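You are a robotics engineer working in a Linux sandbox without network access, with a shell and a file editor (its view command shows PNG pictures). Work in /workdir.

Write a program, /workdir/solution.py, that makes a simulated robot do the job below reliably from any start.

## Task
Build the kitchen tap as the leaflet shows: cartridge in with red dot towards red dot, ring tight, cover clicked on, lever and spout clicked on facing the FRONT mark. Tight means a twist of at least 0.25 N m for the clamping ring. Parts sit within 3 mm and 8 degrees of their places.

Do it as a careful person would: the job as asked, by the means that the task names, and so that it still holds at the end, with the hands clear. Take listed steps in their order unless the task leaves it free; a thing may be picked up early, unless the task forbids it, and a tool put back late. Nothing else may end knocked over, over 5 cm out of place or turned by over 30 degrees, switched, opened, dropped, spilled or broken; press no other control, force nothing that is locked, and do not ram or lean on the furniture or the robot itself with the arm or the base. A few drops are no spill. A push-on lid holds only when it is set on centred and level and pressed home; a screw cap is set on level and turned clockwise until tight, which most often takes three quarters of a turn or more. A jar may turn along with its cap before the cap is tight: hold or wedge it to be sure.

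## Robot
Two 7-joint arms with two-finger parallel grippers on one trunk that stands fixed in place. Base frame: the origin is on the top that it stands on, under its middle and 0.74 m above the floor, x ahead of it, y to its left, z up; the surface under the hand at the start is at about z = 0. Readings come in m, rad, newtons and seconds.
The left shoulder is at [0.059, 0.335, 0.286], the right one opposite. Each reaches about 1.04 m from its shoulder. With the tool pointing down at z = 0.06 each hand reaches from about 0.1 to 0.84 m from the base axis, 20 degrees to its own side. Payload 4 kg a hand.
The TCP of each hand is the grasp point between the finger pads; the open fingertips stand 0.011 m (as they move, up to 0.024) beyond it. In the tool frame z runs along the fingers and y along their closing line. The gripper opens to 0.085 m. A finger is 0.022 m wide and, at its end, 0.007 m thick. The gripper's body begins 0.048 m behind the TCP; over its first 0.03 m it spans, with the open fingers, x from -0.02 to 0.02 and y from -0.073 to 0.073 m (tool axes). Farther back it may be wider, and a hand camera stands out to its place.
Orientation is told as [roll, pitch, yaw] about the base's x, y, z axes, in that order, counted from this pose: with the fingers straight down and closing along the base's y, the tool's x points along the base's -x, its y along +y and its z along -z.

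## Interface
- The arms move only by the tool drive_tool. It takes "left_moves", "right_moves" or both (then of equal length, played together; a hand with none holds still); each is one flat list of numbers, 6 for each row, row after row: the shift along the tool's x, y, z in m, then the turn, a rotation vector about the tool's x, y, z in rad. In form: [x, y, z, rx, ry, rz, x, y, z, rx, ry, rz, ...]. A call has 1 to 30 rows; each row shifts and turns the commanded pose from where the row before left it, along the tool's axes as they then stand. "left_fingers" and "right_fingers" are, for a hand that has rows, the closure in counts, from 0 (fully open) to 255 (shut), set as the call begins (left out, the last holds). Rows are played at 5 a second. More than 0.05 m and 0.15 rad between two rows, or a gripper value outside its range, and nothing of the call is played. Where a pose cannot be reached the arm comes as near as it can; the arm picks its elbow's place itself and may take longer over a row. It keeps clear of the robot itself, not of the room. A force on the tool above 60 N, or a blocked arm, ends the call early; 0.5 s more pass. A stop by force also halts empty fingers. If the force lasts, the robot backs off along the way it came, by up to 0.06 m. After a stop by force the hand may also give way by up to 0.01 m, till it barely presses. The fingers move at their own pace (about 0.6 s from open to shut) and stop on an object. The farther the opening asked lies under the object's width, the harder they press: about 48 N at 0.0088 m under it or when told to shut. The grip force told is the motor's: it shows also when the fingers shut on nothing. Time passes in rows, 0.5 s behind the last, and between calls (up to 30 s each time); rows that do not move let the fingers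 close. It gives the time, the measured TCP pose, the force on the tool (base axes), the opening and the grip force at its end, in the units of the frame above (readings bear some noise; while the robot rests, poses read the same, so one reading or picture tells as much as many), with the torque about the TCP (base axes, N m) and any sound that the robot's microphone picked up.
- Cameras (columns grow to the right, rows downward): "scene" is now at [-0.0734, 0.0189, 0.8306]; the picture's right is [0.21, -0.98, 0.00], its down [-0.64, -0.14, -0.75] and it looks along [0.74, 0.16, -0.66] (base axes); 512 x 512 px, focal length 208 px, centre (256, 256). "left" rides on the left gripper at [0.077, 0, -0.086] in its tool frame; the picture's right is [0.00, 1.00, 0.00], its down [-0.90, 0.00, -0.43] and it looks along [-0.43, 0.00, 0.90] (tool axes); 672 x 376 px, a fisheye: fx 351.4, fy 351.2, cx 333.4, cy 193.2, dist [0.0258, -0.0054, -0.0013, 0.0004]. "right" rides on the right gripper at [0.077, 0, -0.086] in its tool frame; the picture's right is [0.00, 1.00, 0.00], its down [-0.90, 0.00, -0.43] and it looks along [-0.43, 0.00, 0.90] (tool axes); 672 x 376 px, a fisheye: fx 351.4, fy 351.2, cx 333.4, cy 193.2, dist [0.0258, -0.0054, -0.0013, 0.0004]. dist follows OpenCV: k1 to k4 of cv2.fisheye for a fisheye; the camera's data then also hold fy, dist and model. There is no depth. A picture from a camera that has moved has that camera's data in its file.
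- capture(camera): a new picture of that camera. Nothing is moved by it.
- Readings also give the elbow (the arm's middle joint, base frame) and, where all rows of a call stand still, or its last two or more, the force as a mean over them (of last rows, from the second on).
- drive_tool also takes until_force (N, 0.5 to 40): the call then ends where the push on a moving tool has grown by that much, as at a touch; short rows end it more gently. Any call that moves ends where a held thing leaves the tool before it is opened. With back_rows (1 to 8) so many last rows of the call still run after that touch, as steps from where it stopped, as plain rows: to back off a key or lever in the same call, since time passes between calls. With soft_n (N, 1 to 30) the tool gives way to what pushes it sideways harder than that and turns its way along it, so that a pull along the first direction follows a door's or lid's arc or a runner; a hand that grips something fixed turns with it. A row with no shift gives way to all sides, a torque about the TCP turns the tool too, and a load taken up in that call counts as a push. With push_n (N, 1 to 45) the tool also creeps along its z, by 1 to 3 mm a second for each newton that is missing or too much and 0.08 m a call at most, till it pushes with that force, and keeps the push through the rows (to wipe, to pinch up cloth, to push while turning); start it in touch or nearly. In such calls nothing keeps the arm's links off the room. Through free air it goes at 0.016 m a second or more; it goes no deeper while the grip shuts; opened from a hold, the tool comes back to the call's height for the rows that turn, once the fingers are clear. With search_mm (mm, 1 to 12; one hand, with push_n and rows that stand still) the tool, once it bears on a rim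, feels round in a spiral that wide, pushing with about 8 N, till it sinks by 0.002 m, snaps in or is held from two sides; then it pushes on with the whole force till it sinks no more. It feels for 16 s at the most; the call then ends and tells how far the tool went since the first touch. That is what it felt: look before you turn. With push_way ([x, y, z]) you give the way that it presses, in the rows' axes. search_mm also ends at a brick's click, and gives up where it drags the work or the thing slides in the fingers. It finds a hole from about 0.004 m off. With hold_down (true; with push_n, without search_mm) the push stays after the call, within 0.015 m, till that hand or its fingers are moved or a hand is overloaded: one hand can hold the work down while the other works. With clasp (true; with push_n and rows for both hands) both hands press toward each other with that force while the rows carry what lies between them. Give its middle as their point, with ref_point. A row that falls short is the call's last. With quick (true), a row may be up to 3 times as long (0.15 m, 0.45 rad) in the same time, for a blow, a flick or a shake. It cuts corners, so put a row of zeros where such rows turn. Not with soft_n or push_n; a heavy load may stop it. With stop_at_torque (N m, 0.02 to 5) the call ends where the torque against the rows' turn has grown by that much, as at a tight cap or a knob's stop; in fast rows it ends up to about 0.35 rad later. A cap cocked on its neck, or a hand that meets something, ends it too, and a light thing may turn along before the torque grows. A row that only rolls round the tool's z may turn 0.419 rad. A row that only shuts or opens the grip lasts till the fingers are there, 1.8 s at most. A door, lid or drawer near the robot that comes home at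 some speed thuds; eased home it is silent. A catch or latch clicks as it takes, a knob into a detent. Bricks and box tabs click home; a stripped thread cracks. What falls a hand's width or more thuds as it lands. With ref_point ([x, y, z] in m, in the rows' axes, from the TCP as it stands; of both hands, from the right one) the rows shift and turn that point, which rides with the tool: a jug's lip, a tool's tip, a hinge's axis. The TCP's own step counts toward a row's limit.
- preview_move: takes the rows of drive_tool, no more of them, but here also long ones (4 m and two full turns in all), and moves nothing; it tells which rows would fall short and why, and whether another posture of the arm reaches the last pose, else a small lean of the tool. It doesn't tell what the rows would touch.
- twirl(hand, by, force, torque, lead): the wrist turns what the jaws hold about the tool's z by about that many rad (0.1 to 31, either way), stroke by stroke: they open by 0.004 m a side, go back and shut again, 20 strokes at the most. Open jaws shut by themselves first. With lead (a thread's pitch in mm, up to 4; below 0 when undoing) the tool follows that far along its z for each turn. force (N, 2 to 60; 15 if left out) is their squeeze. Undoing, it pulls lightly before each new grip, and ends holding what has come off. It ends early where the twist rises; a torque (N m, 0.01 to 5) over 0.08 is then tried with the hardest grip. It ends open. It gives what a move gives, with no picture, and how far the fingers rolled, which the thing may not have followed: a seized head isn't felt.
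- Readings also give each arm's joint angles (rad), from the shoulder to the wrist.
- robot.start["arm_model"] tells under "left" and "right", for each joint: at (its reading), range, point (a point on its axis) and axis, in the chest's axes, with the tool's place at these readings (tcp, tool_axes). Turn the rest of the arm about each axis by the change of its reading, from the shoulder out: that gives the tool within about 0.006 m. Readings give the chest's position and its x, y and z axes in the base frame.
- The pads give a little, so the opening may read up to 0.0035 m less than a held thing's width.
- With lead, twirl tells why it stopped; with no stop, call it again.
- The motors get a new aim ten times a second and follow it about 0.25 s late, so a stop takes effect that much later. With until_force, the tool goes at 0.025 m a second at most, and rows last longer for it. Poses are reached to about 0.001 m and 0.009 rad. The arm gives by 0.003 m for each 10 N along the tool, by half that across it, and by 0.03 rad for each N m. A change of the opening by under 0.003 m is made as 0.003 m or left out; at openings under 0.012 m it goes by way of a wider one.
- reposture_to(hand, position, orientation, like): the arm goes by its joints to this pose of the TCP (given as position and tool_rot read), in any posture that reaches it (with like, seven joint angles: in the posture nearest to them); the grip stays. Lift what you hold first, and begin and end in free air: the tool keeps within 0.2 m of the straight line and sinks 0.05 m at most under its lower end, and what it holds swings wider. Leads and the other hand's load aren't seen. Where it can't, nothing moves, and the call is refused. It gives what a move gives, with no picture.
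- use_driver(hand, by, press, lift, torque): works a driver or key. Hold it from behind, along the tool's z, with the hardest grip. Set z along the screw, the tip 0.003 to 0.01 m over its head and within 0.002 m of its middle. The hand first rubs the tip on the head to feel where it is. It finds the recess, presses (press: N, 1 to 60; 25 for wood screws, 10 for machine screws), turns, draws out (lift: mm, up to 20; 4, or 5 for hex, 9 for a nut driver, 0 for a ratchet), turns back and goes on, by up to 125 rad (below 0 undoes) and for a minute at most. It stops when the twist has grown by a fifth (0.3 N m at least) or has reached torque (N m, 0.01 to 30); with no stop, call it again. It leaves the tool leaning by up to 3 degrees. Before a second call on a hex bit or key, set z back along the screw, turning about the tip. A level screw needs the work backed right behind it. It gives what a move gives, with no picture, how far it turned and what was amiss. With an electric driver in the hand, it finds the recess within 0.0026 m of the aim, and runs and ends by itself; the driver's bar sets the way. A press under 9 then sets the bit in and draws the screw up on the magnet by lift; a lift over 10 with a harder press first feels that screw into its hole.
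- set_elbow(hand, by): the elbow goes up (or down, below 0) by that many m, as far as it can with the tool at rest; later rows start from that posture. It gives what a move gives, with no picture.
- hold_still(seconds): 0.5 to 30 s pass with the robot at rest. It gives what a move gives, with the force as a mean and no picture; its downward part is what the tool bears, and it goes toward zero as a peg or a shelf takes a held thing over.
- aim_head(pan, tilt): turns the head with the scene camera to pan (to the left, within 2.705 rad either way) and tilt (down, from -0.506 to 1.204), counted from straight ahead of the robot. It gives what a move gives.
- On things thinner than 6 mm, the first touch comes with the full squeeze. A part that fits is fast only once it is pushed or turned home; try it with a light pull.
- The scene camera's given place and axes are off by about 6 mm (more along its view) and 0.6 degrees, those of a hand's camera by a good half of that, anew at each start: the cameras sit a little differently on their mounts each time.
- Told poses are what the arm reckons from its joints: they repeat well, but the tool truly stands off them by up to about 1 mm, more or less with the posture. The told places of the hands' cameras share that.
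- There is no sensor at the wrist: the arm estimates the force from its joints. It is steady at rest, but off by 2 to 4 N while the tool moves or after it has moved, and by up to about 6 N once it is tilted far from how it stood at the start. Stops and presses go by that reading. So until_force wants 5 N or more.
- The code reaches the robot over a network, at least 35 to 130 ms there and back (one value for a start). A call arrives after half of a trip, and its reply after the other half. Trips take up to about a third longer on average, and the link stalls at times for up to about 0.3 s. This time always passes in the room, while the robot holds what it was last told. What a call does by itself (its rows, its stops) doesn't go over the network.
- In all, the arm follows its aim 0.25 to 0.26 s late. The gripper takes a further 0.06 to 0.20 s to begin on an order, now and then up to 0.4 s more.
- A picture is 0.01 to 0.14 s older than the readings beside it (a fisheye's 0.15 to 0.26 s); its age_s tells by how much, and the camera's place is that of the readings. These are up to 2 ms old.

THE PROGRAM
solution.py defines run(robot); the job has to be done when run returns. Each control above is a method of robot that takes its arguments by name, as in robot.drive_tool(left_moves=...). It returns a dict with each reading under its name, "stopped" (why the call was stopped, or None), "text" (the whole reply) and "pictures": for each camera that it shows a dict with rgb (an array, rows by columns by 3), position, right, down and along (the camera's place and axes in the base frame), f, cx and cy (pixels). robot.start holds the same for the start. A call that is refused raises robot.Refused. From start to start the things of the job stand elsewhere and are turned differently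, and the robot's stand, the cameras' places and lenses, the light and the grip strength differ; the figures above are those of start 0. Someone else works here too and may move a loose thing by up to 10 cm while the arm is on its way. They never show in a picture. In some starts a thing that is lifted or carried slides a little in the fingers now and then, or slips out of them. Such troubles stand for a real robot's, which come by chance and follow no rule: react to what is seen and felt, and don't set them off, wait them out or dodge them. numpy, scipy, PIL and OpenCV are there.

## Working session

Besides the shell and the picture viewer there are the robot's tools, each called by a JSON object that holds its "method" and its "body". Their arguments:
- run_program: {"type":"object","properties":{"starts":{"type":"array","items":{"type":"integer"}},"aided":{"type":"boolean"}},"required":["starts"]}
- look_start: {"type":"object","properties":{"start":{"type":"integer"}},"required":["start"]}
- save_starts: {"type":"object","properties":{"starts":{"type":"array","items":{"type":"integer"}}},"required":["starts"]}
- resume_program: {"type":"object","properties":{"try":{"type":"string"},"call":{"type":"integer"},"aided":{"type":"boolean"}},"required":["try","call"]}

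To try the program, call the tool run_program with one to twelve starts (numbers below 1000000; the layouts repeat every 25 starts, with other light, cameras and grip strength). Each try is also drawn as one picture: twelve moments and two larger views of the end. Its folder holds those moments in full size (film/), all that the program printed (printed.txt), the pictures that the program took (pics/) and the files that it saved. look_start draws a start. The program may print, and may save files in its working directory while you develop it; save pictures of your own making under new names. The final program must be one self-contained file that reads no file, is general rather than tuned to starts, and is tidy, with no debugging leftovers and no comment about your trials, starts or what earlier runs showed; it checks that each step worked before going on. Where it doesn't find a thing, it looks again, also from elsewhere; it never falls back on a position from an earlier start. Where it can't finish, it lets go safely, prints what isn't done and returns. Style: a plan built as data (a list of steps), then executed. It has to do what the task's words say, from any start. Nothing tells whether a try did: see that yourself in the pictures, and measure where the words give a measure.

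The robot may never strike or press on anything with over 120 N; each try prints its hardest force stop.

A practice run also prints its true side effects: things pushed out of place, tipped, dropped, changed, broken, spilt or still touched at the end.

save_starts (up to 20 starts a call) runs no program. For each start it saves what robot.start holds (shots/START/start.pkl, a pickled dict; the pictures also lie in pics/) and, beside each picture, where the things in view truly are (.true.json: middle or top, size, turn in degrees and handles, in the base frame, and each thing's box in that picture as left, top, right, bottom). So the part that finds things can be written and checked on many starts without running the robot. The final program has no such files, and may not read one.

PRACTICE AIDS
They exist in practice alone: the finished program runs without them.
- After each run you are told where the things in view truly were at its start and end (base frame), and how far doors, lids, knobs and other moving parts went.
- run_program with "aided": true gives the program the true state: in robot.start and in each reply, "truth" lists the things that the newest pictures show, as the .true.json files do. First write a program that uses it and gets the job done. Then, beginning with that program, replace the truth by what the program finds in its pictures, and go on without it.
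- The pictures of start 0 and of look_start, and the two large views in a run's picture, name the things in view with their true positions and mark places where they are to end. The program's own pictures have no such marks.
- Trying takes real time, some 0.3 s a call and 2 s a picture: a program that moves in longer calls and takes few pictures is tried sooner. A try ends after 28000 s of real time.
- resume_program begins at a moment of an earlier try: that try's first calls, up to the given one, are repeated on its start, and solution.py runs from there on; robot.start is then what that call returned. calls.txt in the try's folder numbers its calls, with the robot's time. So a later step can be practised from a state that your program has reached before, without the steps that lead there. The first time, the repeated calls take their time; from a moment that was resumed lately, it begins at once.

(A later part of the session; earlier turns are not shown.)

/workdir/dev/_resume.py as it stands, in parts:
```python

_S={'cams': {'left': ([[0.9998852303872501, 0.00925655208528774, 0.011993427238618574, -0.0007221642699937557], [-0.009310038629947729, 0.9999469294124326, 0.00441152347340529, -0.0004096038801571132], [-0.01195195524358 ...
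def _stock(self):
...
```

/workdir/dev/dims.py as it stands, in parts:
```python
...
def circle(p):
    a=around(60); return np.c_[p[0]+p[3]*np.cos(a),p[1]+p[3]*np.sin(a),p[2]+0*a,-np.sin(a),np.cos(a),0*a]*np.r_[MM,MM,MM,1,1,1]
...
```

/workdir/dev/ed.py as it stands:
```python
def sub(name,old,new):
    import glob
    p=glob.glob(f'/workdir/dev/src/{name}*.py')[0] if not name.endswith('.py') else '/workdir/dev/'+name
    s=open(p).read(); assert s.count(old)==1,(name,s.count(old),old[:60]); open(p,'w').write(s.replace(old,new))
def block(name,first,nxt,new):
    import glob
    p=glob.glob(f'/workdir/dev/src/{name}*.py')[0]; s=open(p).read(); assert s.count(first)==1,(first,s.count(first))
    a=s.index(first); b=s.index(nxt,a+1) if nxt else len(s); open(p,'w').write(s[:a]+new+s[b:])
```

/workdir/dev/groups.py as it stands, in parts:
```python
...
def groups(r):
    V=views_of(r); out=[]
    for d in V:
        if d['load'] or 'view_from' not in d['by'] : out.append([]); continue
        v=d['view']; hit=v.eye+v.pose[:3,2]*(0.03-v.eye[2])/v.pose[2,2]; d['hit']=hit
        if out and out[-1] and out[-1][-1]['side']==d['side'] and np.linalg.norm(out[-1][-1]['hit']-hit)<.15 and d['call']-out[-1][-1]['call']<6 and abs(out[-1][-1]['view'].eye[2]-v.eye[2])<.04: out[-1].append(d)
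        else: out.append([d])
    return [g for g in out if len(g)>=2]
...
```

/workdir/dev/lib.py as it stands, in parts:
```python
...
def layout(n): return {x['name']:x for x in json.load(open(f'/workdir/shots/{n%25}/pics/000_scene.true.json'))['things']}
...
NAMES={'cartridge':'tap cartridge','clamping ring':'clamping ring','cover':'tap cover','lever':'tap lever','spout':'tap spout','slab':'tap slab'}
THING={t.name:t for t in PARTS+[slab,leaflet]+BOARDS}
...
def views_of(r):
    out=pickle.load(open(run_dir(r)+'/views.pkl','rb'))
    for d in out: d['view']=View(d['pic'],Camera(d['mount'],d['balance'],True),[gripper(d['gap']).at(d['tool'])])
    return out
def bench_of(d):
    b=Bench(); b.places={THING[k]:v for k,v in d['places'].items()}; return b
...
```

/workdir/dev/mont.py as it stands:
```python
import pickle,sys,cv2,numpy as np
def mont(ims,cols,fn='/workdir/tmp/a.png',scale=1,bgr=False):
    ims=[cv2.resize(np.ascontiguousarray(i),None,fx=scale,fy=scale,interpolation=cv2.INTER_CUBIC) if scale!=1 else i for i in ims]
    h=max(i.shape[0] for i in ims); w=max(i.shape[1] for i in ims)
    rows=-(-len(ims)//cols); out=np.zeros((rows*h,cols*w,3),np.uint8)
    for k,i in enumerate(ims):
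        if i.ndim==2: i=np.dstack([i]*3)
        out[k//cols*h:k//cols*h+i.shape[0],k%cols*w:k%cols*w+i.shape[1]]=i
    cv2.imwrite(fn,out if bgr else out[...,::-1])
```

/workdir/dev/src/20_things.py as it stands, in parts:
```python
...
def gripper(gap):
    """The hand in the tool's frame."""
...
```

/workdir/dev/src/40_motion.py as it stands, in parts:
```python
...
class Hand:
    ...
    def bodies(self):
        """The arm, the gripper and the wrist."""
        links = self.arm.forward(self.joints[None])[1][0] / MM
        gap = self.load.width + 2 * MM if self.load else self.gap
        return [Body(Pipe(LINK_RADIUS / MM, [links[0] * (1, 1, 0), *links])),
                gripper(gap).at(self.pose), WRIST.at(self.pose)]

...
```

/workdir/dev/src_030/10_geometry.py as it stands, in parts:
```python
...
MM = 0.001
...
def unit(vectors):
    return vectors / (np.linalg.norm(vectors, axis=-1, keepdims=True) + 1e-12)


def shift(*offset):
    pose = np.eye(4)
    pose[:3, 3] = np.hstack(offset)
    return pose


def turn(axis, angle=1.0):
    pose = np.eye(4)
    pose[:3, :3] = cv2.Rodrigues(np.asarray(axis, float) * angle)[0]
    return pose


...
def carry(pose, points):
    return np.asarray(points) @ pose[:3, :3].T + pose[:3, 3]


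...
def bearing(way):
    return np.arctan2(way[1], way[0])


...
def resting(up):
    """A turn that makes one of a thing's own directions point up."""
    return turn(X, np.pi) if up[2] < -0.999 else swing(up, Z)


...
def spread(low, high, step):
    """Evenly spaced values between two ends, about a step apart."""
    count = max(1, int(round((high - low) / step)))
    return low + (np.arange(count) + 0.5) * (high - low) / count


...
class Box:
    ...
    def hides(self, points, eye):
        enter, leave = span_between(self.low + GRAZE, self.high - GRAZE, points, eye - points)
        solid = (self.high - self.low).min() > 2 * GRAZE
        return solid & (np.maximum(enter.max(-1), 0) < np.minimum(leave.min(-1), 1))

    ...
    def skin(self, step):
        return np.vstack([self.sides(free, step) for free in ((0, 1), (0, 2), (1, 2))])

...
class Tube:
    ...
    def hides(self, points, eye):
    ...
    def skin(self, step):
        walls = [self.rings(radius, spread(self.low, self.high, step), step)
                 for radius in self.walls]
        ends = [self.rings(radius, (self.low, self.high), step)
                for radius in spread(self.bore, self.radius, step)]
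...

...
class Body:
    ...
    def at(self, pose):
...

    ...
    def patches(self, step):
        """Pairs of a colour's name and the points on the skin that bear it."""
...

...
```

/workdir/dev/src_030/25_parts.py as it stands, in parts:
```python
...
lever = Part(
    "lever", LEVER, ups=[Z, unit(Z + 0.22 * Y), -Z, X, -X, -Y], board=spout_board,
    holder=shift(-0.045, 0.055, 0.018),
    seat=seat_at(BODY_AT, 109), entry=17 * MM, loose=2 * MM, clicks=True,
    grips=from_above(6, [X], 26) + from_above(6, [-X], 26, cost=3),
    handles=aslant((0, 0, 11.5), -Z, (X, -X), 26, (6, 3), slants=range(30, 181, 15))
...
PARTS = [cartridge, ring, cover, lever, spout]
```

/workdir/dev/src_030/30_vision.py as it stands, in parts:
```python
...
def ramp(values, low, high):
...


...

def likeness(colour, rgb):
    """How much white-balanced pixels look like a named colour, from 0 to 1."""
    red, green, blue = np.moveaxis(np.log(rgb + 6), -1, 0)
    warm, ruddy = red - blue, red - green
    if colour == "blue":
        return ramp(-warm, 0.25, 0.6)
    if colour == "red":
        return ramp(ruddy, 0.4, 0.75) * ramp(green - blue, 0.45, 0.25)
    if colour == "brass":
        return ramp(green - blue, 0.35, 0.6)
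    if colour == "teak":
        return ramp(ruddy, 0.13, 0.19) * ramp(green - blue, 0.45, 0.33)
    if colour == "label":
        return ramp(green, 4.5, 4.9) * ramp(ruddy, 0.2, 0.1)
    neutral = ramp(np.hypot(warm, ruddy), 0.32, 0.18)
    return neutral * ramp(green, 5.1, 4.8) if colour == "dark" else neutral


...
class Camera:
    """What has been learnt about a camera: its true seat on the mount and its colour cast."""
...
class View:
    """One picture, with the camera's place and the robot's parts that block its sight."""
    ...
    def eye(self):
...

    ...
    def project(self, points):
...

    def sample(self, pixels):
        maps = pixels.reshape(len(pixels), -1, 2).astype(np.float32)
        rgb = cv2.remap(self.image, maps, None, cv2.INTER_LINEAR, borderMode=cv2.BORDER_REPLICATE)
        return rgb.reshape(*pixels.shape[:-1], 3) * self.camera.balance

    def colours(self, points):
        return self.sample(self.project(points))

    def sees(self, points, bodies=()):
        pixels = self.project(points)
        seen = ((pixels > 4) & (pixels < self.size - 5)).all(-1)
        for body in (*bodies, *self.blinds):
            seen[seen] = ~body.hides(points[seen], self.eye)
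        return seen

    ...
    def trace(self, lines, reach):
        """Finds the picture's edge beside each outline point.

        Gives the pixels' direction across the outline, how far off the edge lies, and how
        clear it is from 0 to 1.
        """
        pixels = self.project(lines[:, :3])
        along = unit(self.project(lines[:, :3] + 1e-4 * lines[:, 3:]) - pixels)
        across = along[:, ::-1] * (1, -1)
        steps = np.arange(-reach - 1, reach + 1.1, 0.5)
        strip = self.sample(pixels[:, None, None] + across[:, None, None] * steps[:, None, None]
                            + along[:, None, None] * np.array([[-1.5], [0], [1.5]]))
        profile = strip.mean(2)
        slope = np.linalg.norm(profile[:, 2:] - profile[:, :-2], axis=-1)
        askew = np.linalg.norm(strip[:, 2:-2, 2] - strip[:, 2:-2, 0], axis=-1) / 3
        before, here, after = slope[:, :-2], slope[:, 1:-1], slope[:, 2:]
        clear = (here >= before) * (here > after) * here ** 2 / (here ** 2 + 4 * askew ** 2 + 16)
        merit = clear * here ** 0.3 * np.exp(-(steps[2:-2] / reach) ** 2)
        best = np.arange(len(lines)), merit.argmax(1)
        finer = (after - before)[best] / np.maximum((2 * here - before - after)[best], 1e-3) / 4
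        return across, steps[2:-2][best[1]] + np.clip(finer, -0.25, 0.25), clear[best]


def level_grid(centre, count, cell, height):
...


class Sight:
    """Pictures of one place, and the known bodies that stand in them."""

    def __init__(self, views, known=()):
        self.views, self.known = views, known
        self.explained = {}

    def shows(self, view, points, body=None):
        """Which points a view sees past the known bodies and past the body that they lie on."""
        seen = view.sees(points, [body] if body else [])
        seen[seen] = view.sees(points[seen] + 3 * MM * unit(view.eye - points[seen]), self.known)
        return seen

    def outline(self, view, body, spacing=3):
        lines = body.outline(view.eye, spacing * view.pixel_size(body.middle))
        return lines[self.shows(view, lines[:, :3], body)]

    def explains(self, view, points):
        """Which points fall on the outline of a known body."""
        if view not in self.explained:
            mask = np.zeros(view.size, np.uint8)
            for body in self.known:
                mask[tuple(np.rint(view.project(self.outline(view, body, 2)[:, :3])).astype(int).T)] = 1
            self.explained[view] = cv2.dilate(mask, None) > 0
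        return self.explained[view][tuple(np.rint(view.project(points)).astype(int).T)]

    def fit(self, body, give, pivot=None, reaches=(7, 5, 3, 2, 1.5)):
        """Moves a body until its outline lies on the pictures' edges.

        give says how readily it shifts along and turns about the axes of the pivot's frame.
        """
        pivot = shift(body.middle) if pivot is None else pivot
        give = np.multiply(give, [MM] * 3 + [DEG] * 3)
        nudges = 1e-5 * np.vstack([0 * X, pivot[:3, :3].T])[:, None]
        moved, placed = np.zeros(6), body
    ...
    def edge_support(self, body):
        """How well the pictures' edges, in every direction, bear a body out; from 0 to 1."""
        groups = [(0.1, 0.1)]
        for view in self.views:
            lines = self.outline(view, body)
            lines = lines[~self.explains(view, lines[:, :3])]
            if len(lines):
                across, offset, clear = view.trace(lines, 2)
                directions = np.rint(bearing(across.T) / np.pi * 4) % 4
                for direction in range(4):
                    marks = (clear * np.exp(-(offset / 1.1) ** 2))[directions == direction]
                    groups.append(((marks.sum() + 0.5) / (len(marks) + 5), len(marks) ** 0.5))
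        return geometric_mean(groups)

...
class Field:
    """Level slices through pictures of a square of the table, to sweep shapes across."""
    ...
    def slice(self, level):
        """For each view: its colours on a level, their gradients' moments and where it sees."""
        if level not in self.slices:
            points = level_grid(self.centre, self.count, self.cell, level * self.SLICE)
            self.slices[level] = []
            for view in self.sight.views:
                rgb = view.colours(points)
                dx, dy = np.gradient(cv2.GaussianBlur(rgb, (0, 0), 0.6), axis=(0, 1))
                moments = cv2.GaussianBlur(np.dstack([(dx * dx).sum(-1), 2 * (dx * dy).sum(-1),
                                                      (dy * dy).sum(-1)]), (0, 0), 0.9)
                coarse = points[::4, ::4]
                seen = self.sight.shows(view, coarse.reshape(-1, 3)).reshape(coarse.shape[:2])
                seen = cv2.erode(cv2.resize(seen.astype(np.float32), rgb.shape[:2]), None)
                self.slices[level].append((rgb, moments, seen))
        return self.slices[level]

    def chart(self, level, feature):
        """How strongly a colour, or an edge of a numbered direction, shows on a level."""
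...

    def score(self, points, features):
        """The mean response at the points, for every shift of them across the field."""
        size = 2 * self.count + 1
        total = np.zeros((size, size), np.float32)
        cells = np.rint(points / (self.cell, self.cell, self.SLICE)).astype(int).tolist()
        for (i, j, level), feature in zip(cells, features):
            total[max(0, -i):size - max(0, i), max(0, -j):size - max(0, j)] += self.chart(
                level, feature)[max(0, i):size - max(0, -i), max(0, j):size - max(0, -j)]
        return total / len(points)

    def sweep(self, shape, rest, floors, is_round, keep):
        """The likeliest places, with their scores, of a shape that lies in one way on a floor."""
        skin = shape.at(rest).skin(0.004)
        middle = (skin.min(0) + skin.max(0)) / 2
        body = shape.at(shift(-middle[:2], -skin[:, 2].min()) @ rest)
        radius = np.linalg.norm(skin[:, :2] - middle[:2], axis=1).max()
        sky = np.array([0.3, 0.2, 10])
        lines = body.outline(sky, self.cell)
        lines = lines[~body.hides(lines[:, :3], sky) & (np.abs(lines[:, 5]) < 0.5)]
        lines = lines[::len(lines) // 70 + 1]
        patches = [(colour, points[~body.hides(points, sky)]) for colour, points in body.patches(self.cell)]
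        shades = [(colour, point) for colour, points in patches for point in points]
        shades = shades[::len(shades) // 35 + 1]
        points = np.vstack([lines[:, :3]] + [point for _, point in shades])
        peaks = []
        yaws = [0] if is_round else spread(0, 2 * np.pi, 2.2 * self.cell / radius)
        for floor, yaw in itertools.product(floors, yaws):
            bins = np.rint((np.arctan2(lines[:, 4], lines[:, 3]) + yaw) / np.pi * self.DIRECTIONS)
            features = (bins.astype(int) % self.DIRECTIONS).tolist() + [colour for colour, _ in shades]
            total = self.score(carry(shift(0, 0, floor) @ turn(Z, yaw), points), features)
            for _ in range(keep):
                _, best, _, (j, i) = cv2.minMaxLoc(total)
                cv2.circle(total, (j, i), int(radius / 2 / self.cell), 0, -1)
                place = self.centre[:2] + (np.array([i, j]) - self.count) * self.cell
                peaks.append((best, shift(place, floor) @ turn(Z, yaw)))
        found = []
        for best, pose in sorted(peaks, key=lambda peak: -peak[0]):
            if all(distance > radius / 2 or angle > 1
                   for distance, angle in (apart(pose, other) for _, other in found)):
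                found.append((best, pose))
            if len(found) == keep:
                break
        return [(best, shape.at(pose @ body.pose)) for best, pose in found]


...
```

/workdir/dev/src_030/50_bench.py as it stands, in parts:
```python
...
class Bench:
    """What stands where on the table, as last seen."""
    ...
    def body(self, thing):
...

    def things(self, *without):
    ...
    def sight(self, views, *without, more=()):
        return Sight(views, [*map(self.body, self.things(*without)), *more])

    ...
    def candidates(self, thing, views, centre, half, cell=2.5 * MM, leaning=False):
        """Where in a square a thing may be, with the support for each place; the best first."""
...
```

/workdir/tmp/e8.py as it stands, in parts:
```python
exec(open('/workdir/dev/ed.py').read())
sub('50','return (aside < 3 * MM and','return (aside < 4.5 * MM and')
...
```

View /workdir/tmp/a.png

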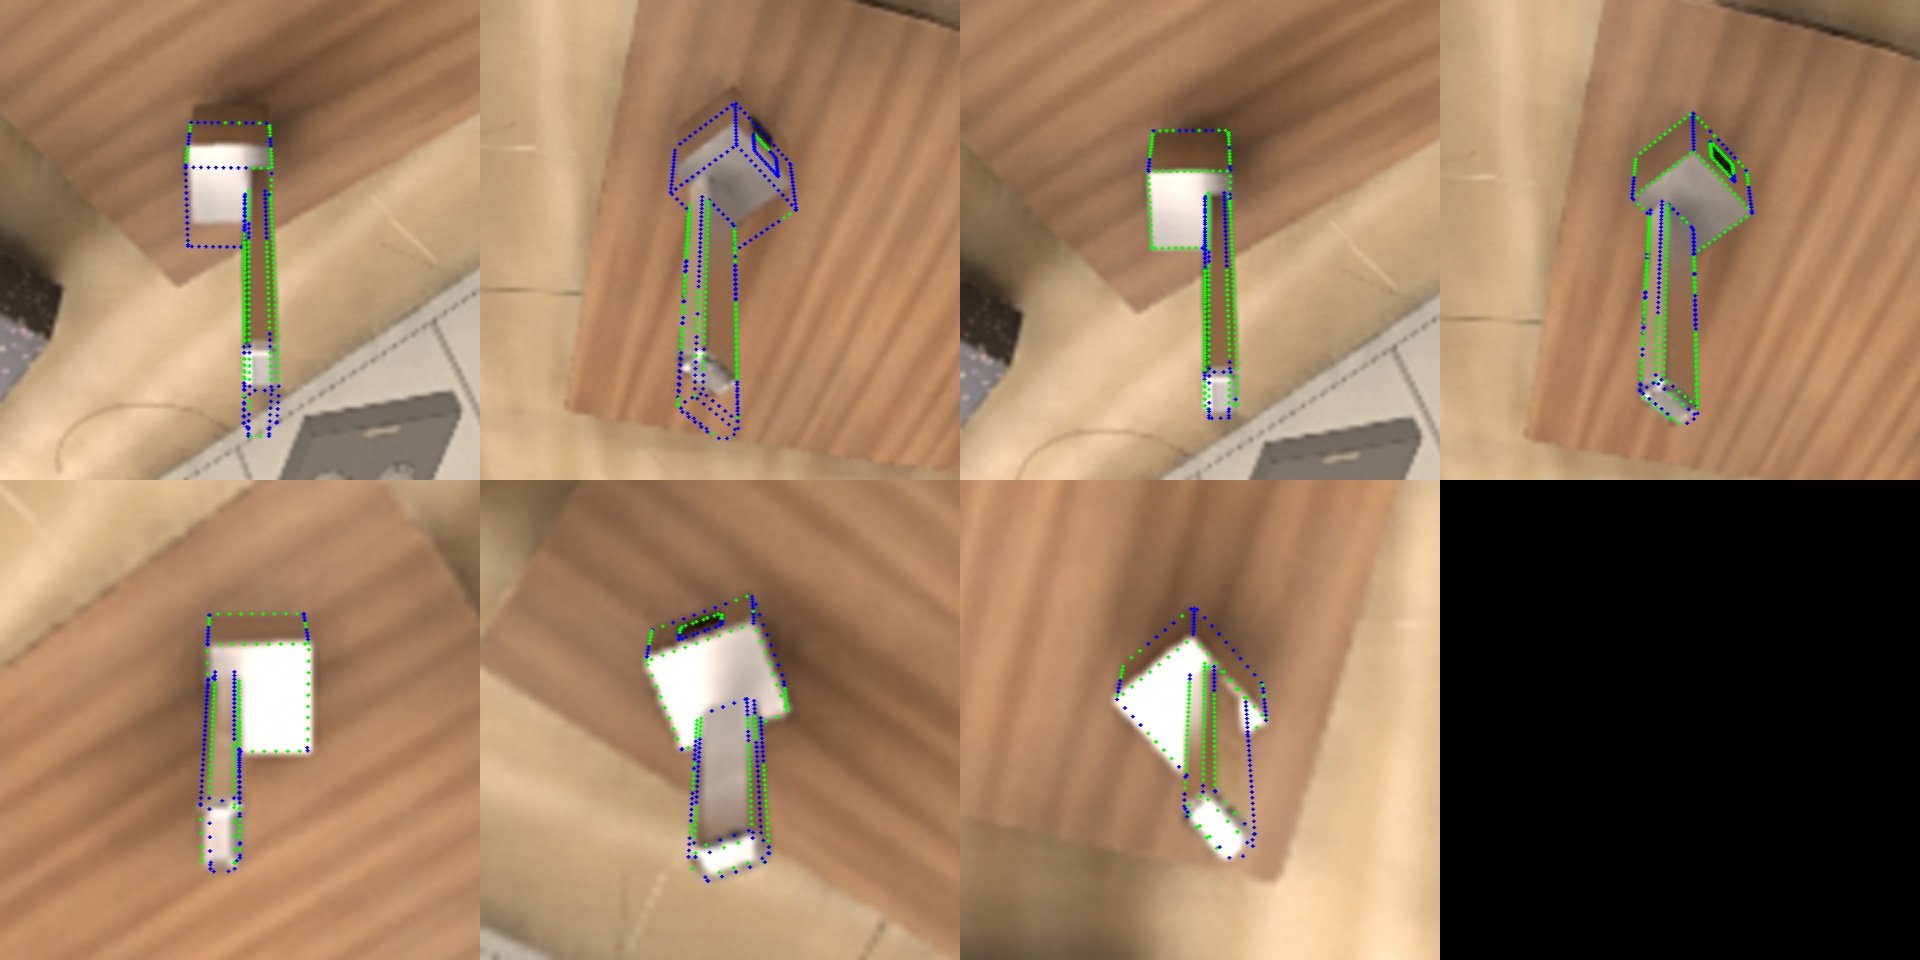

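```bash
cd /workdir/dev; cat > /tmp/t.py <<'EOF'
exec(open('/workdir/dev/lib.py').read())
V={d['call']:d for d in views_of('030_start100')}
d=V[822]; b=bench_of(d); c=b.body(lever).middle
for calls,half in (((819,822),.1),((825,828,831),.24)):
    s=b.sight([V[k]['view'] for k in calls],lever); F=Field(s,c,half,2.5*MM)
    for up in lever.ups:
        print(np.round(up,1),[(round(sc,2),*(bd.middle*1e3).round().astype(int).tolist()) for sc,bd in F.sweep(lever.shape,resting(up),lever.floors,False,5)])
EOF
python /tmp/t.py
```

```text
[0. 0. 1.] [(0.35, 355, -138, 25), (0.33, 355, -178, 25), (0.33, 355, -108, 25), (0.33, 355, -108, 52), (0.32, 355, -146, 52)]
[0.  0.2 1. ] [(0.37, 351, -145, 21), (0.36, 351, -172, 21), (0.35, 351, -200, 21), (0.34, 353, -147, 48), (0.33, 353, -117, 21)]
[-0. -0. -1.] [(0.35, 353, -123, 26), (0.34, 353, -160, 26), (0.33, 355, -151, 44), (0.33, 353, -188, 26), (0.31, 350, -176, 26)]
[1. 0. 0.] [(0.39, 353, -143, 22), (0.38, 353, -170, 22), (0.37, 357, -151, 49), (0.36, 353, -198, 22), (0.35, 348, -108, 22)]
[-1. -0. -0.] [(0.39, 352, -148, 22), (0.38, 353, -188, 22), (0.35, 354, -128, 49), (0.35, 357, -155, 49), (0.34, 350, -126, 22)]
[-0. -1. -0.] [(0.32, 351, -125, 78), (0.31, 351, -135, 78), (0.31, 355, -97, 60), (0.31, 357, -162, 78), (0.31, 354, -84, 60)]
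[0. 0. 1.] [(0.41, 327, -205, 34), (0.4, 340, -123, 16), (0.4, 336, -95, 16), (0.4, 331, -223, 34), (0.39, 338, -143, 34)]
[0.  0.2 1. ] [(0.43, 337, -145, 21), (0.42, 334, -222, 21), (0.41, 335, -99, 12), (0.41, 336, -152, 48), (0.41, 332, -201, 12)]
[-0. -0. -1.] [(0.43, 334, -141, 17), (0.41, 331, -221, 17), (0.41, 340, -100, 17), (0.41, 335, -148, 44), (0.4, 334, -168, 17)]
[1. 0. 0.] [(0.45, 343, -116, 13), (0.45, 343, -89, 13), (0.45, 341, -179, 13), (0.44, 338, -224, 13), (0.44, 341, -149, 13)]
[-1. -0. -0.] [(0.47, 324, -204, 31), (0.47, 334, -142, 22), (0.45, 331, -224, 31), (0.44, 334, -101, 22), (0.43, 334, -180, 13)]
[-0. -1. -0.] [(0.37, 328, -137, 60), (0.37, 338, -151, 51), (0.37, 325, 13, 78), (0.37, 334, -201, 51), (0.37, 323, -184, 78)]
```

```bash
cd /workdir/dev; python - <<'EOF'
exec(open('/workdir/dev/ed.py').read())
sub('30','''    """Pictures of one place, and the known bodies that stand in them."""

    def __init__(self, views, known=()):
        self.views, self.known = views, known
''','''    """Pictures of one place, the known bodies that stand in them, and which of those bear print."""

    def __init__(self, views, known=(), printed=()):
        self.views, self.known, self.printed = views, known, printed
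''')
sub('30','''    def outline(self, view, body, spacing=3):''','''    def shows_plainly(self, view, points):
        """Which points a view sees, and not against print that could be mistaken for things."""
        return self.shows(view, points) & view.sees(points + unit(points - view.eye), self.printed)

    def outline(self, view, body, spacing=3):''')
sub('30',"seen = self.sight.shows(view, coarse.reshape(-1, 3))","seen = self.sight.shows_plainly(view, coarse.reshape(-1, 3))")
sub('50','''        return Sight(views, [*map(self.body, self.things(*without)), *more])''','''        things = self.things(*without)
        return Sight(views, [*map(self.body, things), *more], [self.body(leaflet)] if leaflet in things else [])''')
EOF
python /tmp/t.py; cat groups.py
```

```text
[0. 0. 1.] [(0.32, 355, -138, 25), (0.32, 355, -178, 25), (0.31, 347, -120, 16), (0.3, 355, -206, 25), (0.29, 350, -173, 16)]
[0.  0.2 1. ] [(0.35, 353, -142, 21), (0.35, 351, -170, 21), (0.33, 351, -197, 21), (0.3, 354, -139, 21), (0.28, 351, -110, 12)]
[-0. -0. -1.] [(0.31, 351, -163, 17), (0.3, 351, -123, 17), (0.29, 351, -190, 17), (0.29, 350, -176, 26), (0.29, 350, -151, 17)]
[1. 0. 0.] [(0.38, 353, -145, 22), (0.36, 353, -173, 22), (0.34, 353, -200, 22), (0.33, 348, -123, 13), (0.31, 346, -160, 13)]
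[-1. -0. -0.] [(0.38, 351, -151, 13), (0.37, 353, -178, 22), (0.35, 353, -206, 22), (0.34, 351, -123, 13), (0.32, 344, -130, 13)]
[-0. -1. -0.] [(0.27, 440, -165, 51), (0.27, 504, -80, 78), (0.26, 440, -157, 60), (0.25, 467, -80, 78), (0.25, 441, -160, 51)]
[0. 0. 1.] [(0.38, 439, -3, 52), (0.37, 363, -5, 34), (0.36, 436, -33, 34), (0.36, 439, -30, 52), (0.36, 511, -61, 34)]
[0.  0.2 1. ] [(0.38, 441, -4, 48), (0.38, 510, -60, 48), (0.38, 340, -130, 12), (0.37, 341, -190, 12), (0.36, 353, -45, 21)]
[-0. -0. -1.] [(0.38, 506, -57, 44), (0.37, 441, 0, 44), (0.37, 356, 32, 8), (0.36, 434, -33, 44), (0.36, 504, -63, 44)]
[1. 0. 0.] [(0.42, 344, -118, 13), (0.41, 439, -5, 49), (0.41, 344, -173, 13), (0.41, 347, -91, 13), (0.4, 344, -146, 13)]
[-1. -0. -0.] [(0.42, 445, -29, 49), (0.4, 443, -1, 49), (0.4, 345, -115, 13), (0.4, 524, -63, 31), (0.4, 342, -195, 13)]
[-0. -1. -0.] [(0.37, 530, -58, 78), (0.36, 480, -63, 78), (0.36, 493, -3, 78), (0.35, 549, -51, 78), (0.35, 466, -59, 78)]
# groups of consecutive free-hand views with the parts' true poses refined
exec(open('/workdir/dev/lib.py').read())
def groups(r):
    V=views_of(r); out=[]
    for d in V:
        if d['load'] or 'view_from' not in d['by'] : out.append([]); continue
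        v=d['view']; hit=v.eye+v.pose[:3,2]*(0.03-v.eye[2])/v.pose[2,2]; d['hit']=hit
        if out and out[-1] and out[-1][-1]['side']==d['side'] and np.linalg.norm(out[-1][-1]['hit']-hit)<.15 and d['call']-out[-1][-1]['call']<6 and abs(out[-1][-1]['view'].eye[2]-v.eye[2])<.04: out[-1].append(d)
        else: out.append([d])
    return [g for g in out if len(g)>=2]
def parts_of(sight,body):
    edges,shades=[np.zeros(30)],{}
    for view in sight.views:
        lines=sight.outline(view,body); lines=lines[~sight.explains(view,lines[:,:3])]
        if not len(lines): continue
        _,o,c=view.trace(lines,2); edges.append(c*np.exp(-(o/1.1)**2))
        for i,(colour,P) in enumerate(body.patches(6*view.pixel_size(body.middle))):
            P=P[sight.shows(view,P,body)]
            if len(P): shades.setdefault((i,colour),[]).append(view.colours(P))
    return np.hstack(edges),{k:np.vstack(v) for k,v in shades.items()}
if __name__=='__main__':
    LIKELY=.1; rows=[]
    for r in sys.argv[2:]:
        for g in groups(r):
            d=g[-1]; b=bench_of(d)
            if spout_board not in b.places: continue
            views=[x['view'] for x in g]; centre=np.mean([x['hit'] for x in g],0); wide=views[0].eye[2]>.3
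            for p in PARTS:
                t=d['truth'].get(NAMES[p.name])
                if t is None: continue
                dist=np.linalg.norm(np.array(t['centre'])[:2]-centre[:2])
                if not(dist<.08 or wide and p in(cover,lever,spout) and len(rows)%2): continue
                if t['centre'][2]>.06 and p is not spout and any(d['truth'][NAMES[q.name]]['centre'][2]>.085 for q in PARTS[PARTS.index(p)+1:4] if NAMES[q.name] in d['truth']): continue
                sight=b.sight(views,p)
                for s,body in b.candidates(p,views,centre,.24 if wide else .11)[:3]:
                    off={'cartridge':(0,0,.0335),'clamping ring':(0,0,.007),'cover':(0,0,.009),'lever':(0,-.0385,.0115),'spout':(0,-.062,.074)}[p.name]
                    err=np.linalg.norm(carry(body.pose,off)-t['centre'])
                    rows.append((r,d['call'],p.name,wide,err,s,body.pose,*parts_of(sight,body)))
        pickle.dump(rows,open(sys.argv[1],'wb'))
```

```bash
cd /workdir/dev; cat > mkcases.py <<'EOF'
# mkcases.py out.pkl runs...: groups of views with a loose part whose place is known
import sys; A=sys.argv[1:]; sys.argv=['x']
exec(open('/workdir/dev/groups.py').read().split('def parts_of')[0])
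cases=[]; seen={}
for r in A[1:]:
    for g in groups(r):
        d=g[-1]
        if 'spout parts board' not in d['places']: continue
        centre=np.mean([x['hit'] for x in g],0); wide=g[0]['view'].eye[2]>.3
        for p in PARTS:
            t=d['truth'].get(NAMES[p.name])
            if t is None or t['centre'][2]>.082: continue
            dist=np.abs(np.array(t['centre'])[:2]-centre[:2]).max()
            if dist>(.2 if wide else .05): continue
            if min(x['view'].sees(np.array([t['centre']]))[0] for x in g)==0: continue
            t0=layout(int(r.split('start')[1]))[NAMES[p.name]]; moved=np.linalg.norm(np.subtract(t0['centre'],t['centre']))>.01
            key=(r,p.name,tuple(np.round(np.array(t['centre'])/.01)),wide); seen[key]=seen.get(key,0)+1
            if seen[key]>(2 if moved and wide else 1) or not moved and (not wide or p not in(lever,cover,spout)): continue
            cases.append(dict(run=r,call=d['call'],part=p.name,wide=wide,centre=centre if wide else np.array(t['centre'])+(.008,-.006,0),truth=t,places={k:v for k,v in d['places'].items() if k!=p.name},
                views=[(x['pic'],x['mount'],x['balance'],x['gap'],x['tool']) for x in g]))
pickle.dump(cases,open(A[0],'wb')); print(len(cases))
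from collections import Counter; print(Counter((c['part'],c['wide']) for c in cases))
EOF
cat > regress.py <<'EOF'
# regress.py cases.pkl half(0/1) [patch.py]
import sys; A=sys.argv[1:]
exec(open('/workdir/dev/lib.py').read())
for f in A[2:]: exec(open(f).read())
OFF={'cartridge':(0,0,.0335),'clamping ring':(0,0,.007),'cover':(0,0,.009),'lever':(0,-.0385,.0115),'spout':(0,-.062,.074)}
Bench.usual_poses=lambda s,t:[]
def case_views(c): return [View(pic,Camera(m,bal,True),[gripper(gap).at(tool)]) for pic,m,bal,gap,tool in c['views']]
if __name__=='__main__':
  for i,c in enumerate(pickle.load(open(A[0],'rb'))):
    if i%2!=int(A[1]): continue
    p=THING[c['part']]; b=bench_of(c); t=time.process_time()
    size=np.linalg.norm(p.shape.skin(.01)-p.shape.middle,axis=1).max()
    found=b.candidates(p,case_views(c),c['centre'],.24 if c['wide'] else size+.04)
    errs=[np.linalg.norm(carry(x.pose,OFF[p.name])-c['truth']['centre']) for _,x in found]
    rank=next((k for k,e in enumerate(errs) if e<.008),-1); false=max([s for (s,_),e in zip(found,errs) if e>=.008],default=0)
    print(i,c['run'],c['call'],p.name.split()[-1],'wide' if c['wide'] else 'close','tilt',c['truth']['tilt'],'z',c['truth']['centre'][2],'rank',rank,f"true {found[rank][0] if rank>=0 else 0:.2f} false {false:.2f} {time.process_time()-t:.0f}s",flush=True)
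EOF
cat > reg.sh <<'EOF'
#!/bin/bash
# reg.sh tag [patch]
cd /workdir/dev; export OMP_NUM_THREADS=1; t=$1; shift
python regress.py ../tmp/cases.pkl 0 "$@" > ../tmp/reg_$t.0 & python regress.py ../tmp/cases.pkl 1 "$@" > ../tmp/reg_$t.1; wait
sort -n ../tmp/reg_$t.[01] > ../tmp/reg_$t.txt; grep -v "rank 0" ../tmp/reg_$t.txt; awk '{s+=$NF; n++; if($11==0)k++} END{print k"/"n, s" s"}' ../tmp/reg_$t.txt
EOF
chmod +x reg.sh; python mkcases.py ../tmp/cases.pkl 030_start100 030_start101 030_start105 030_start111 030_start114 030_start120 && ./reg.sh a
```

```text
82
Counter({('lever', np.True_): 16, ('cover', np.True_): 13, ('lever', np.False_): 13, ('cartridge', np.False_): 11, ('cover', np.False_): 7, ('cartridge', np.True_): 6, ('spout', np.True_): 5, ('clamping ring', np.True_): 5, ('clamping ring', np.False_): 5, ('spout', np.False_): 1})
15 030_start100 776 lever close tilt 180 z 0.012 rank -1 true 0.00 false 0.29 5s
17 030_start100 831 lever wide tilt 90 z 0.061 rank -1 true 0.00 false 0.22 9s
18 030_start100 910 lever wide tilt 90 z 0.061 rank -1 true 0.00 false 0.22 10s
72 030_start120 1037 lever wide tilt 90 z 0.061 rank -1 true 0.00 false 0.00 10s
78/82 489 s
```

```bash
cd /workdir/dev; python - <<'EOF'
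exec(open('/workdir/dev/ed.py').read())
block('30','    def score(self, points, features):','        found = []\n','''    def score(self, points, features):
        """The mean response at the points, for every shift of them across the field."""
        size = 2 * self.count + 1
        total = np.zeros((size, size), np.float32)
        cells = np.rint(points / (self.cell, self.cell, self.SLICE)).astype(int).tolist()
        for (i, j, level), feature in zip(cells, features):
            total[max(0, -i):size - max(0, i), max(0, -j):size - max(0, j)] += self.chart(
                level, feature)[max(0, i):size - max(0, -i), max(0, j):size - max(0, -j)]
        return total / len(points)

    def marks(self, body):
        """What shows of a body from above: its level edges, sorted by direction, and its colours."""
        sky = np.array([0.3, 0.2, 10])
        lines = body.outline(sky, self.cell)
        lines = lines[~body.hides(lines[:, :3], sky) & (np.abs(lines[:, 5]) < 0.5)]
        lines = lines[::len(lines) // 70 + 1]
        directions = np.rint(bearing(lines[:, 3:].T) / np.pi * 2) % 2
        shades = [(colour, point) for colour, points in body.patches(self.cell)
                  for point in points[~body.hides(points, sky)]]
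        return [lines[directions == each] for each in set(directions)], shades[::len(shades) // 35 + 1]

    def sweep(self, shape, rest, floors, is_round, keep):
        """The likeliest places, with their scores, of a shape that lies in one way on a floor."""
        skin = shape.at(rest).skin(0.004)
        middle = (skin.min(0) + skin.max(0)) / 2
        body = shape.at(shift(-middle[:2], -skin[:, 2].min()) @ rest)
        radius = np.linalg.norm(skin[:, :2] - middle[:2], axis=1).max()
        edges, shades = self.marks(body)
        peaks = []
        yaws = [0] if is_round else spread(0, 2 * np.pi, 2.2 * self.cell / radius)
        for floor, yaw in itertools.product(floors, yaws):
            pose = shift(0, 0, floor) @ turn(Z, yaw)
            groups = [([point for _, point in shades], [colour for colour, _ in shades])]
            for lines in edges:
                bins = np.rint((bearing(lines[:, 3:].T) + yaw) / np.pi * self.DIRECTIONS)
                groups.append((lines[:, :3], (bins.astype(int) % self.DIRECTIONS).tolist()))
            weights = np.sqrt([len(features) for _, features in groups])
            total = sum(weight * np.log(self.score(carry(pose, points), features) + 0.03)
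                        for weight, (points, features) in zip((weights / weights.sum()).tolist(), groups))
            for _ in range(keep):
                _, best, _, (j, i) = cv2.minMaxLoc(total)
                cv2.circle(total, (j, i), int(radius / 2 / self.cell), -9, -1)
                place = self.centre[:2] + (np.array([i, j]) - self.count) * self.cell
                peaks.append((best, shift(place, 0) @ pose))
''')
EOF
python /tmp/t.py; ./reg.sh b
```

```text
[0. 0. 1.] [(-1.29, 486, -88, 52), (-1.34, 417, -148, 25), (-1.35, 468, -115, 52), (-1.36, 423, -189, 34), (-1.37, 355, -191, 25)]
[0.  0.2 1. ] [(-1.27, 421, -144, 21), (-1.28, 485, -78, 48), (-1.29, 351, -140, 21), (-1.34, 351, -192, 21), (-1.37, 424, -185, 30)]
[-0. -0. -1.] [(-1.28, 499, -79, 44), (-1.3, 414, -146, 17), (-1.33, 483, -80, 44), (-1.34, 432, -186, 17), (-1.42, 351, -173, 17)]
[1. 0. 0.] [(-1.22, 353, -190, 22), (-1.23, 494, -85, 49), (-1.31, 350, -133, 13), (-1.31, 464, -75, 31), (-1.31, 353, -163, 22)]
[-1. -0. -0.] [(-1.19, 353, -191, 22), (-1.25, 487, -81, 49), (-1.26, 420, -144, 22), (-1.29, 351, -143, 13), (-1.35, 430, -188, 22)]
[-0. -1. -0.] [(-1.22, 440, -165, 51), (-1.26, 440, -157, 60), (-1.29, 442, -160, 60), (-1.3, 440, -157, 51), (-1.3, 443, -159, 51)]
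[0. 0. 1.] [(-1.02, 483, -65, 52), (-1.04, 502, -60, 34), (-1.05, 446, -31, 52), (-1.05, 476, 54, 52), (-1.06, 513, -57, 34)]
[0.  0.2 1. ] [(-0.99, 482, -68, 48), (-1.01, 510, -60, 48), (-1.04, 439, 21, 48), (-1.05, 446, -32, 48), (-1.06, 495, -63, 48)]
[-0. -0. -1.] [(-1.0, 502, -63, 44), (-1.01, 511, -57, 44), (-1.02, 481, -65, 44), (-1.05, 589, -50, 44), (-1.07, 441, 17, 44)]
[1. 0. 0.] [(-0.93, 484, -69, 49), (-0.96, 440, 13, 49), (-1.05, 443, -22, 49), (-1.05, 447, -31, 49), (-1.06, 561, -63, 49)]
[-1. -0. -0.] [(-0.88, 448, -31, 49), (-0.96, 475, 61, 49), (-1.0, 535, -59, 49), (-1.01, 482, -74, 49), (-1.02, 587, -52, 49)]
[-0. -1. -0.] [(-1.01, 440, -162, 51), (-1.01, 549, -51, 78), (-1.02, 530, -58, 78), (-1.03, 440, -165, 60), (-1.03, 442, -157, 51)]
82/82 495 s
```

```bash
cd /workdir/dev; cat > rankseed.py <<'EOF'
import sys; B=sys.argv[1:]; sys.argv=['x','../tmp/cases.pkl',*B]
exec(open('/workdir/dev/regress.py').read().split("if __name__")[0])
out=[]; t=time.process_time()
for i,c in enumerate(pickle.load(open(A[0],'rb'))):
    if not c['wide'] and c['part']!='lever': continue
    p=THING[c['part']]; b=bench_of(c); size=np.linalg.norm(p.shape.skin(.01)-p.shape.middle,axis=1).max()
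    F=Field(b.sight(case_views(c),p),c['centre'],.24 if c['wide'] else size+.04,2.5*MM)
    peaks=sorted([pk for up in p.ups for pk in F.sweep(p.shape,resting(up),p.floors,p.is_round and abs(up[2])==1,5)],key=lambda x:-x[0])
    k=next((k for k,(s,x) in enumerate(peaks) if np.linalg.norm(carry(x.pose,OFF[p.name])-c['truth']['centre'])<.008),99)
    false=max(s for s,x in peaks if np.linalg.norm(carry(x.pose,OFF[p.name])-c['truth']['centre'])>.04) if c['wide'] else None
    out.append((i,c['part'][:3],k,None if k==99 or false is None else round(peaks[k][0]-false,2)))
print([o for o in out if o[2]>0],len(out),'margin',np.mean([o[3] for o in out if o[3] is not None]),f'{time.process_time()-t:.0f}s')
EOF
cat > /tmp/pd.py <<'EOF'
def _slice(self, level):
    if level not in self.slices:
        points = level_grid(self.centre, self.count, self.cell, level * self.SLICE)
        self.slices[level] = []
        for view in self.sight.views:
            rgb = view.colours(points)
            self.sight.explains(view,np.zeros((0,3)))
            if not hasattr(view,'_m'): view._m=1-cv2.dilate(self.sight.explained[view].T.astype(np.float32),None,iterations=1)
            m=cv2.remap(view._m,view.project(points).astype(np.float32),None,cv2.INTER_LINEAR,borderMode=cv2.BORDER_REPLICATE)
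            dx, dy = np.gradient(cv2.GaussianBlur(rgb, (0, 0), 0.6), axis=(0, 1))
            moments = cv2.GaussianBlur(np.dstack([(dx * dx).sum(-1), 2 * (dx * dy).sum(-1), (dy * dy).sum(-1)]), (0, 0), 0.9)*m[...,None]
            coarse = points[::4, ::4]
            seen = self.sight.shows_plainly(view, coarse.reshape(-1, 3)).reshape(coarse.shape[:2])
            seen = cv2.erode(cv2.resize(seen.astype(np.float32), rgb.shape[:2]), None)
            self.slices[level].append((rgb, moments, seen))
    return self.slices[level]
Field.slice=_slice
EOF
export OMP_NUM_THREADS=1; python rankseed.py 0 > /tmp/o1 & python rankseed.py 0 /tmp/pd.py > /tmp/o2; wait; cat /tmp/o1 /tmp/o2
```

```text
Traceback (most recent call last):
  File "/workdir/dev/rankseed.py", line 10, in <module>
    false=max(s for s,x in peaks if np.linalg.norm(carry(x.pose,OFF[p.name])-c['truth']['centre'])>.04) if c['wide'] else None
          ~~~^^^^^^^^^^^^^^^^^^^^^^^^^^^^^^^^^^^^^^^^^^^^^^^^^^^^^^^^^^^^^^^^^^^^^^^^^^^^^^^^^^^^^^^^^^
ValueError: max() iterable argument is empty
Traceback (most recent call last):
  File "/workdir/dev/rankseed.py", line 10, in <module>
    false=max(s for s,x in peaks if np.linalg.norm(carry(x.pose,OFF[p.name])-c['truth']['centre'])>.04) if c['wide'] else None
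          ~~~^^^^^^^^^^^^^^^^^^^^^^^^^^^^^^^^^^^^^^^^^^^^^^^^^^^^^^^^^^^^^^^^^^^^^^^^^^^^^^^^^^^^^^^^^^
ValueError: max() iterable argument is empty
```

```bash
cd /workdir/dev; sed -i 's/false=max(s for s,x in peaks if \(.*\)>.04) if/false=max((s for s,x in peaks if \1>.04),default=None) if/' rankseed.py; export OMP_NUM_THREADS=1; python rankseed.py 0 > /tmp/o1 & python rankseed.py 0 /tmp/pd.py > /tmp/o2; wait; cat /tmp/o1 /tmp/o2
```

```text
[(9, 'cov', 3, -0.02), (11, 'cov', 6, -0.23), (16, 'lev', 2, None), (17, 'lev', 6, -0.12), (18, 'lev', 18, -0.1), (47, 'spo', 99, None), (62, 'lev', 1, None), (71, 'lev', 5, -0.09), (72, 'lev', 29, -0.24)] 58 margin 0.2187179487179487 182s
[(11, 'cov', 3, -0.04), (12, 'cov', 1, 0.47), (28, 'spo', 99, None), (47, 'spo', 99, None), (48, 'car', 99, None), (78, 'lev', 1, None), (79, 'lev', 2, None)] 58 margin 0.283939393939394 199s
```

```bash
cd /workdir/dev; python - <<'EOF'
exec(open('/workdir/dev/ed.py').read())
sub('30','''def likeness(colour, rgb):''','''def sample(image, pixels):
    """An image's values at an array of pixel positions."""
    maps = pixels.reshape(len(pixels), -1, 2).astype(np.float32)
    values = cv2.remap(image, maps, None, cv2.INTER_LINEAR, borderMode=cv2.BORDER_REPLICATE)
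    return values.reshape(*pixels.shape[:-1], *image.shape[2:])


def likeness(colour, rgb):''')
block('30','    def sample(self, pixels):','    def sees(','''    def colours(self, points):
        return sample(self.image, self.project(points)) * self.camera.balance

''')
sub('30','''        strip = self.sample(pixels[:, None, None] + across[:, None, None] * steps[:, None, None]
                            + along[:, None, None] * np.array([[-1.5], [0], [1.5]]))
''','''        strip = (pixels[:, None, None] + across[:, None, None] * steps[:, None, None]
                 + along[:, None, None] * np.array([[-1.5], [0], [1.5]]))
        strip = sample(self.image, strip) * self.camera.balance
''')
block('30','    def explains(self, view, points):','    def fit(','''    def off_known(self, view, points):
        """By how many pixels points miss the outlines of the known bodies."""
        if view not in self.known_outlines:
            drawing = np.ones(view.size[::-1], np.uint8)
            for body in self.known:
                columns, rows = np.rint(view.project(self.outline(view, body, 2)[:, :3])).astype(int).T
                drawing[rows, columns] = 0
            self.known_outlines[view] = cv2.distanceTransform(drawing, cv2.DIST_C, 3)
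        return sample(self.known_outlines[view], view.project(points))

''')
sub('30',"        self.explained = {}\n","        self.known_outlines = {}\n")
sub('30','''            lines = lines[~self.explains(view, lines[:, :3])]
            if len(lines):
                across, offset, clear = view.trace(lines, 2)
                directions = np.rint(bearing(across.T) / np.pi * 4) % 4
''','''            if len(lines):
                lines = lines[self.off_known(view, lines[:, :3]) > 1.5]
            if len(lines):
                across, offset, clear = view.trace(lines, 2)
                directions = np.rint(bearing(across.T) / np.pi * 4) % 4
''')
sub('30','''                coarse = points[::4, ::4]
''','''                moments *= ramp(self.sight.off_known(view, points), 2, 3)[..., None]
                coarse = points[::4, ::4]
''')
EOF
./reg.sh d; paste <(cut -d' ' -f1,4,5,13,15 ../tmp/reg_a.txt) <(cut -d' ' -f13,15 ../tmp/reg_d.txt) | awk '$4<0.36||$6<0.36||$7>0.22'
```

```text
13 030_start100 663 cover close tilt 49 z 0.025 rank -1 true 0.00 false 0.20 3s
47 030_start114 624 spout wide tilt 3 z 0.08 rank -1 true 0.00 false 0.20 9s
80/82 481 s
2 cartridge close 0.55 0.00	0.55 0.25
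11 cover wide 0.30 0.20	0.30 0.23
13 cover close 0.23 0.00	0.00 0.20
14 lever wide 0.50 0.26	0.50 0.26
15 lever close 0.00 0.29	0.53 0.23
17 lever wide 0.00 0.22	0.43 0.23
18 lever wide 0.00 0.22	0.43 0.22
19 cartridge wide 0.46 0.24	0.46 0.24
21 cartridge close 0.52 0.27	0.52 0.27
27 lever wide 0.45 0.24	0.46 0.28
28 spout wide 0.47 0.23	0.24 0.22
29 cartridge wide 0.40 0.28	0.40 0.28
33 cartridge close 0.46 0.23	0.46 0.23
35 cartridge wide 0.34 0.00	0.34 0.00
47 spout wide 0.43 0.17	0.00 0.20
53 cartridge wide 0.32 0.00	0.32 0.00
58 lever wide 0.52 0.26	0.52 0.30
59 spout wide 0.54 0.20	0.21 0.00
61 lever close 0.58 0.40	0.58 0.40
62 lever close 0.32 0.17	0.32 0.17
63 lever wide 0.46 0.24	0.46 0.24
65 lever wide 0.48 0.22	0.48 0.27
66 lever close 0.49 0.23	0.49 0.23
67 lever wide 0.46 0.25	0.46 0.25
68 lever wide 0.47 0.21	0.47 0.26
69 lever close 0.26 0.18	0.26 0.18
70 lever close 0.30 0.00	0.30 0.00
72 lever wide 0.00 0.00	0.34 0.19
73 lever wide 0.45 0.21	0.45 0.24
74 lever close 0.44 0.20	0.44 0.26
76 lever wide 0.41 0.17	0.41 0.23
78 lever close 0.48 0.24	0.48 0.24
```

```bash
cd /workdir/dev; python - <<'EOF'
exec(open('/workdir/dev/ed.py').read())
sub('30','''                moments *= ramp(self.sight.off_known(view, points), 2, 3)[..., None]
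''','')
sub('30','''                self.slices[level].append((rgb, moments, seen))''','''                seen *= ramp(self.sight.off_known(view, points), 1.5, 3)
                self.slices[level].append((rgb, moments, seen))''')
EOF
./reg.sh e; paste <(cut -d' ' -f1,4,5,13,15 ../tmp/reg_b.txt) <(cut -d' ' -f13,15 ../tmp/reg_e.txt) | awk '$4-$6>0.03||$6-$4>0.03'; python rankseed.py 0
```

```text
47 030_start114 624 spout wide tilt 3 z 0.08 rank -1 true 0.00 false 0.17 9s
81 030_start120 1470 spout close tilt 93 z 0.022 rank -1 true 0.00 false 0.24 5s
80/82 490 s
10 cover close 0.57 0.00	0.34 0.00
28 spout wide 0.47 0.23	0.25 0.20
47 spout wide 0.19 0.18	0.00 0.17
59 spout wide 0.54 0.20	0.21 0.00
81 spout close 0.38 0.00	0.00 0.24
[(11, 'cov', 3, -0.05), (12, 'cov', 1, 0.45), (17, 'lev', 1, -0.03), (28, 'spo', 99, None), (47, 'spo', 99, None), (58, 'lev', 1, 0.22), (71, 'lev', 1, 0.08), (72, 'lev', 3, -0.07), (79, 'lev', 1, None)] 58 margin 0.2745714285714286 198s
```

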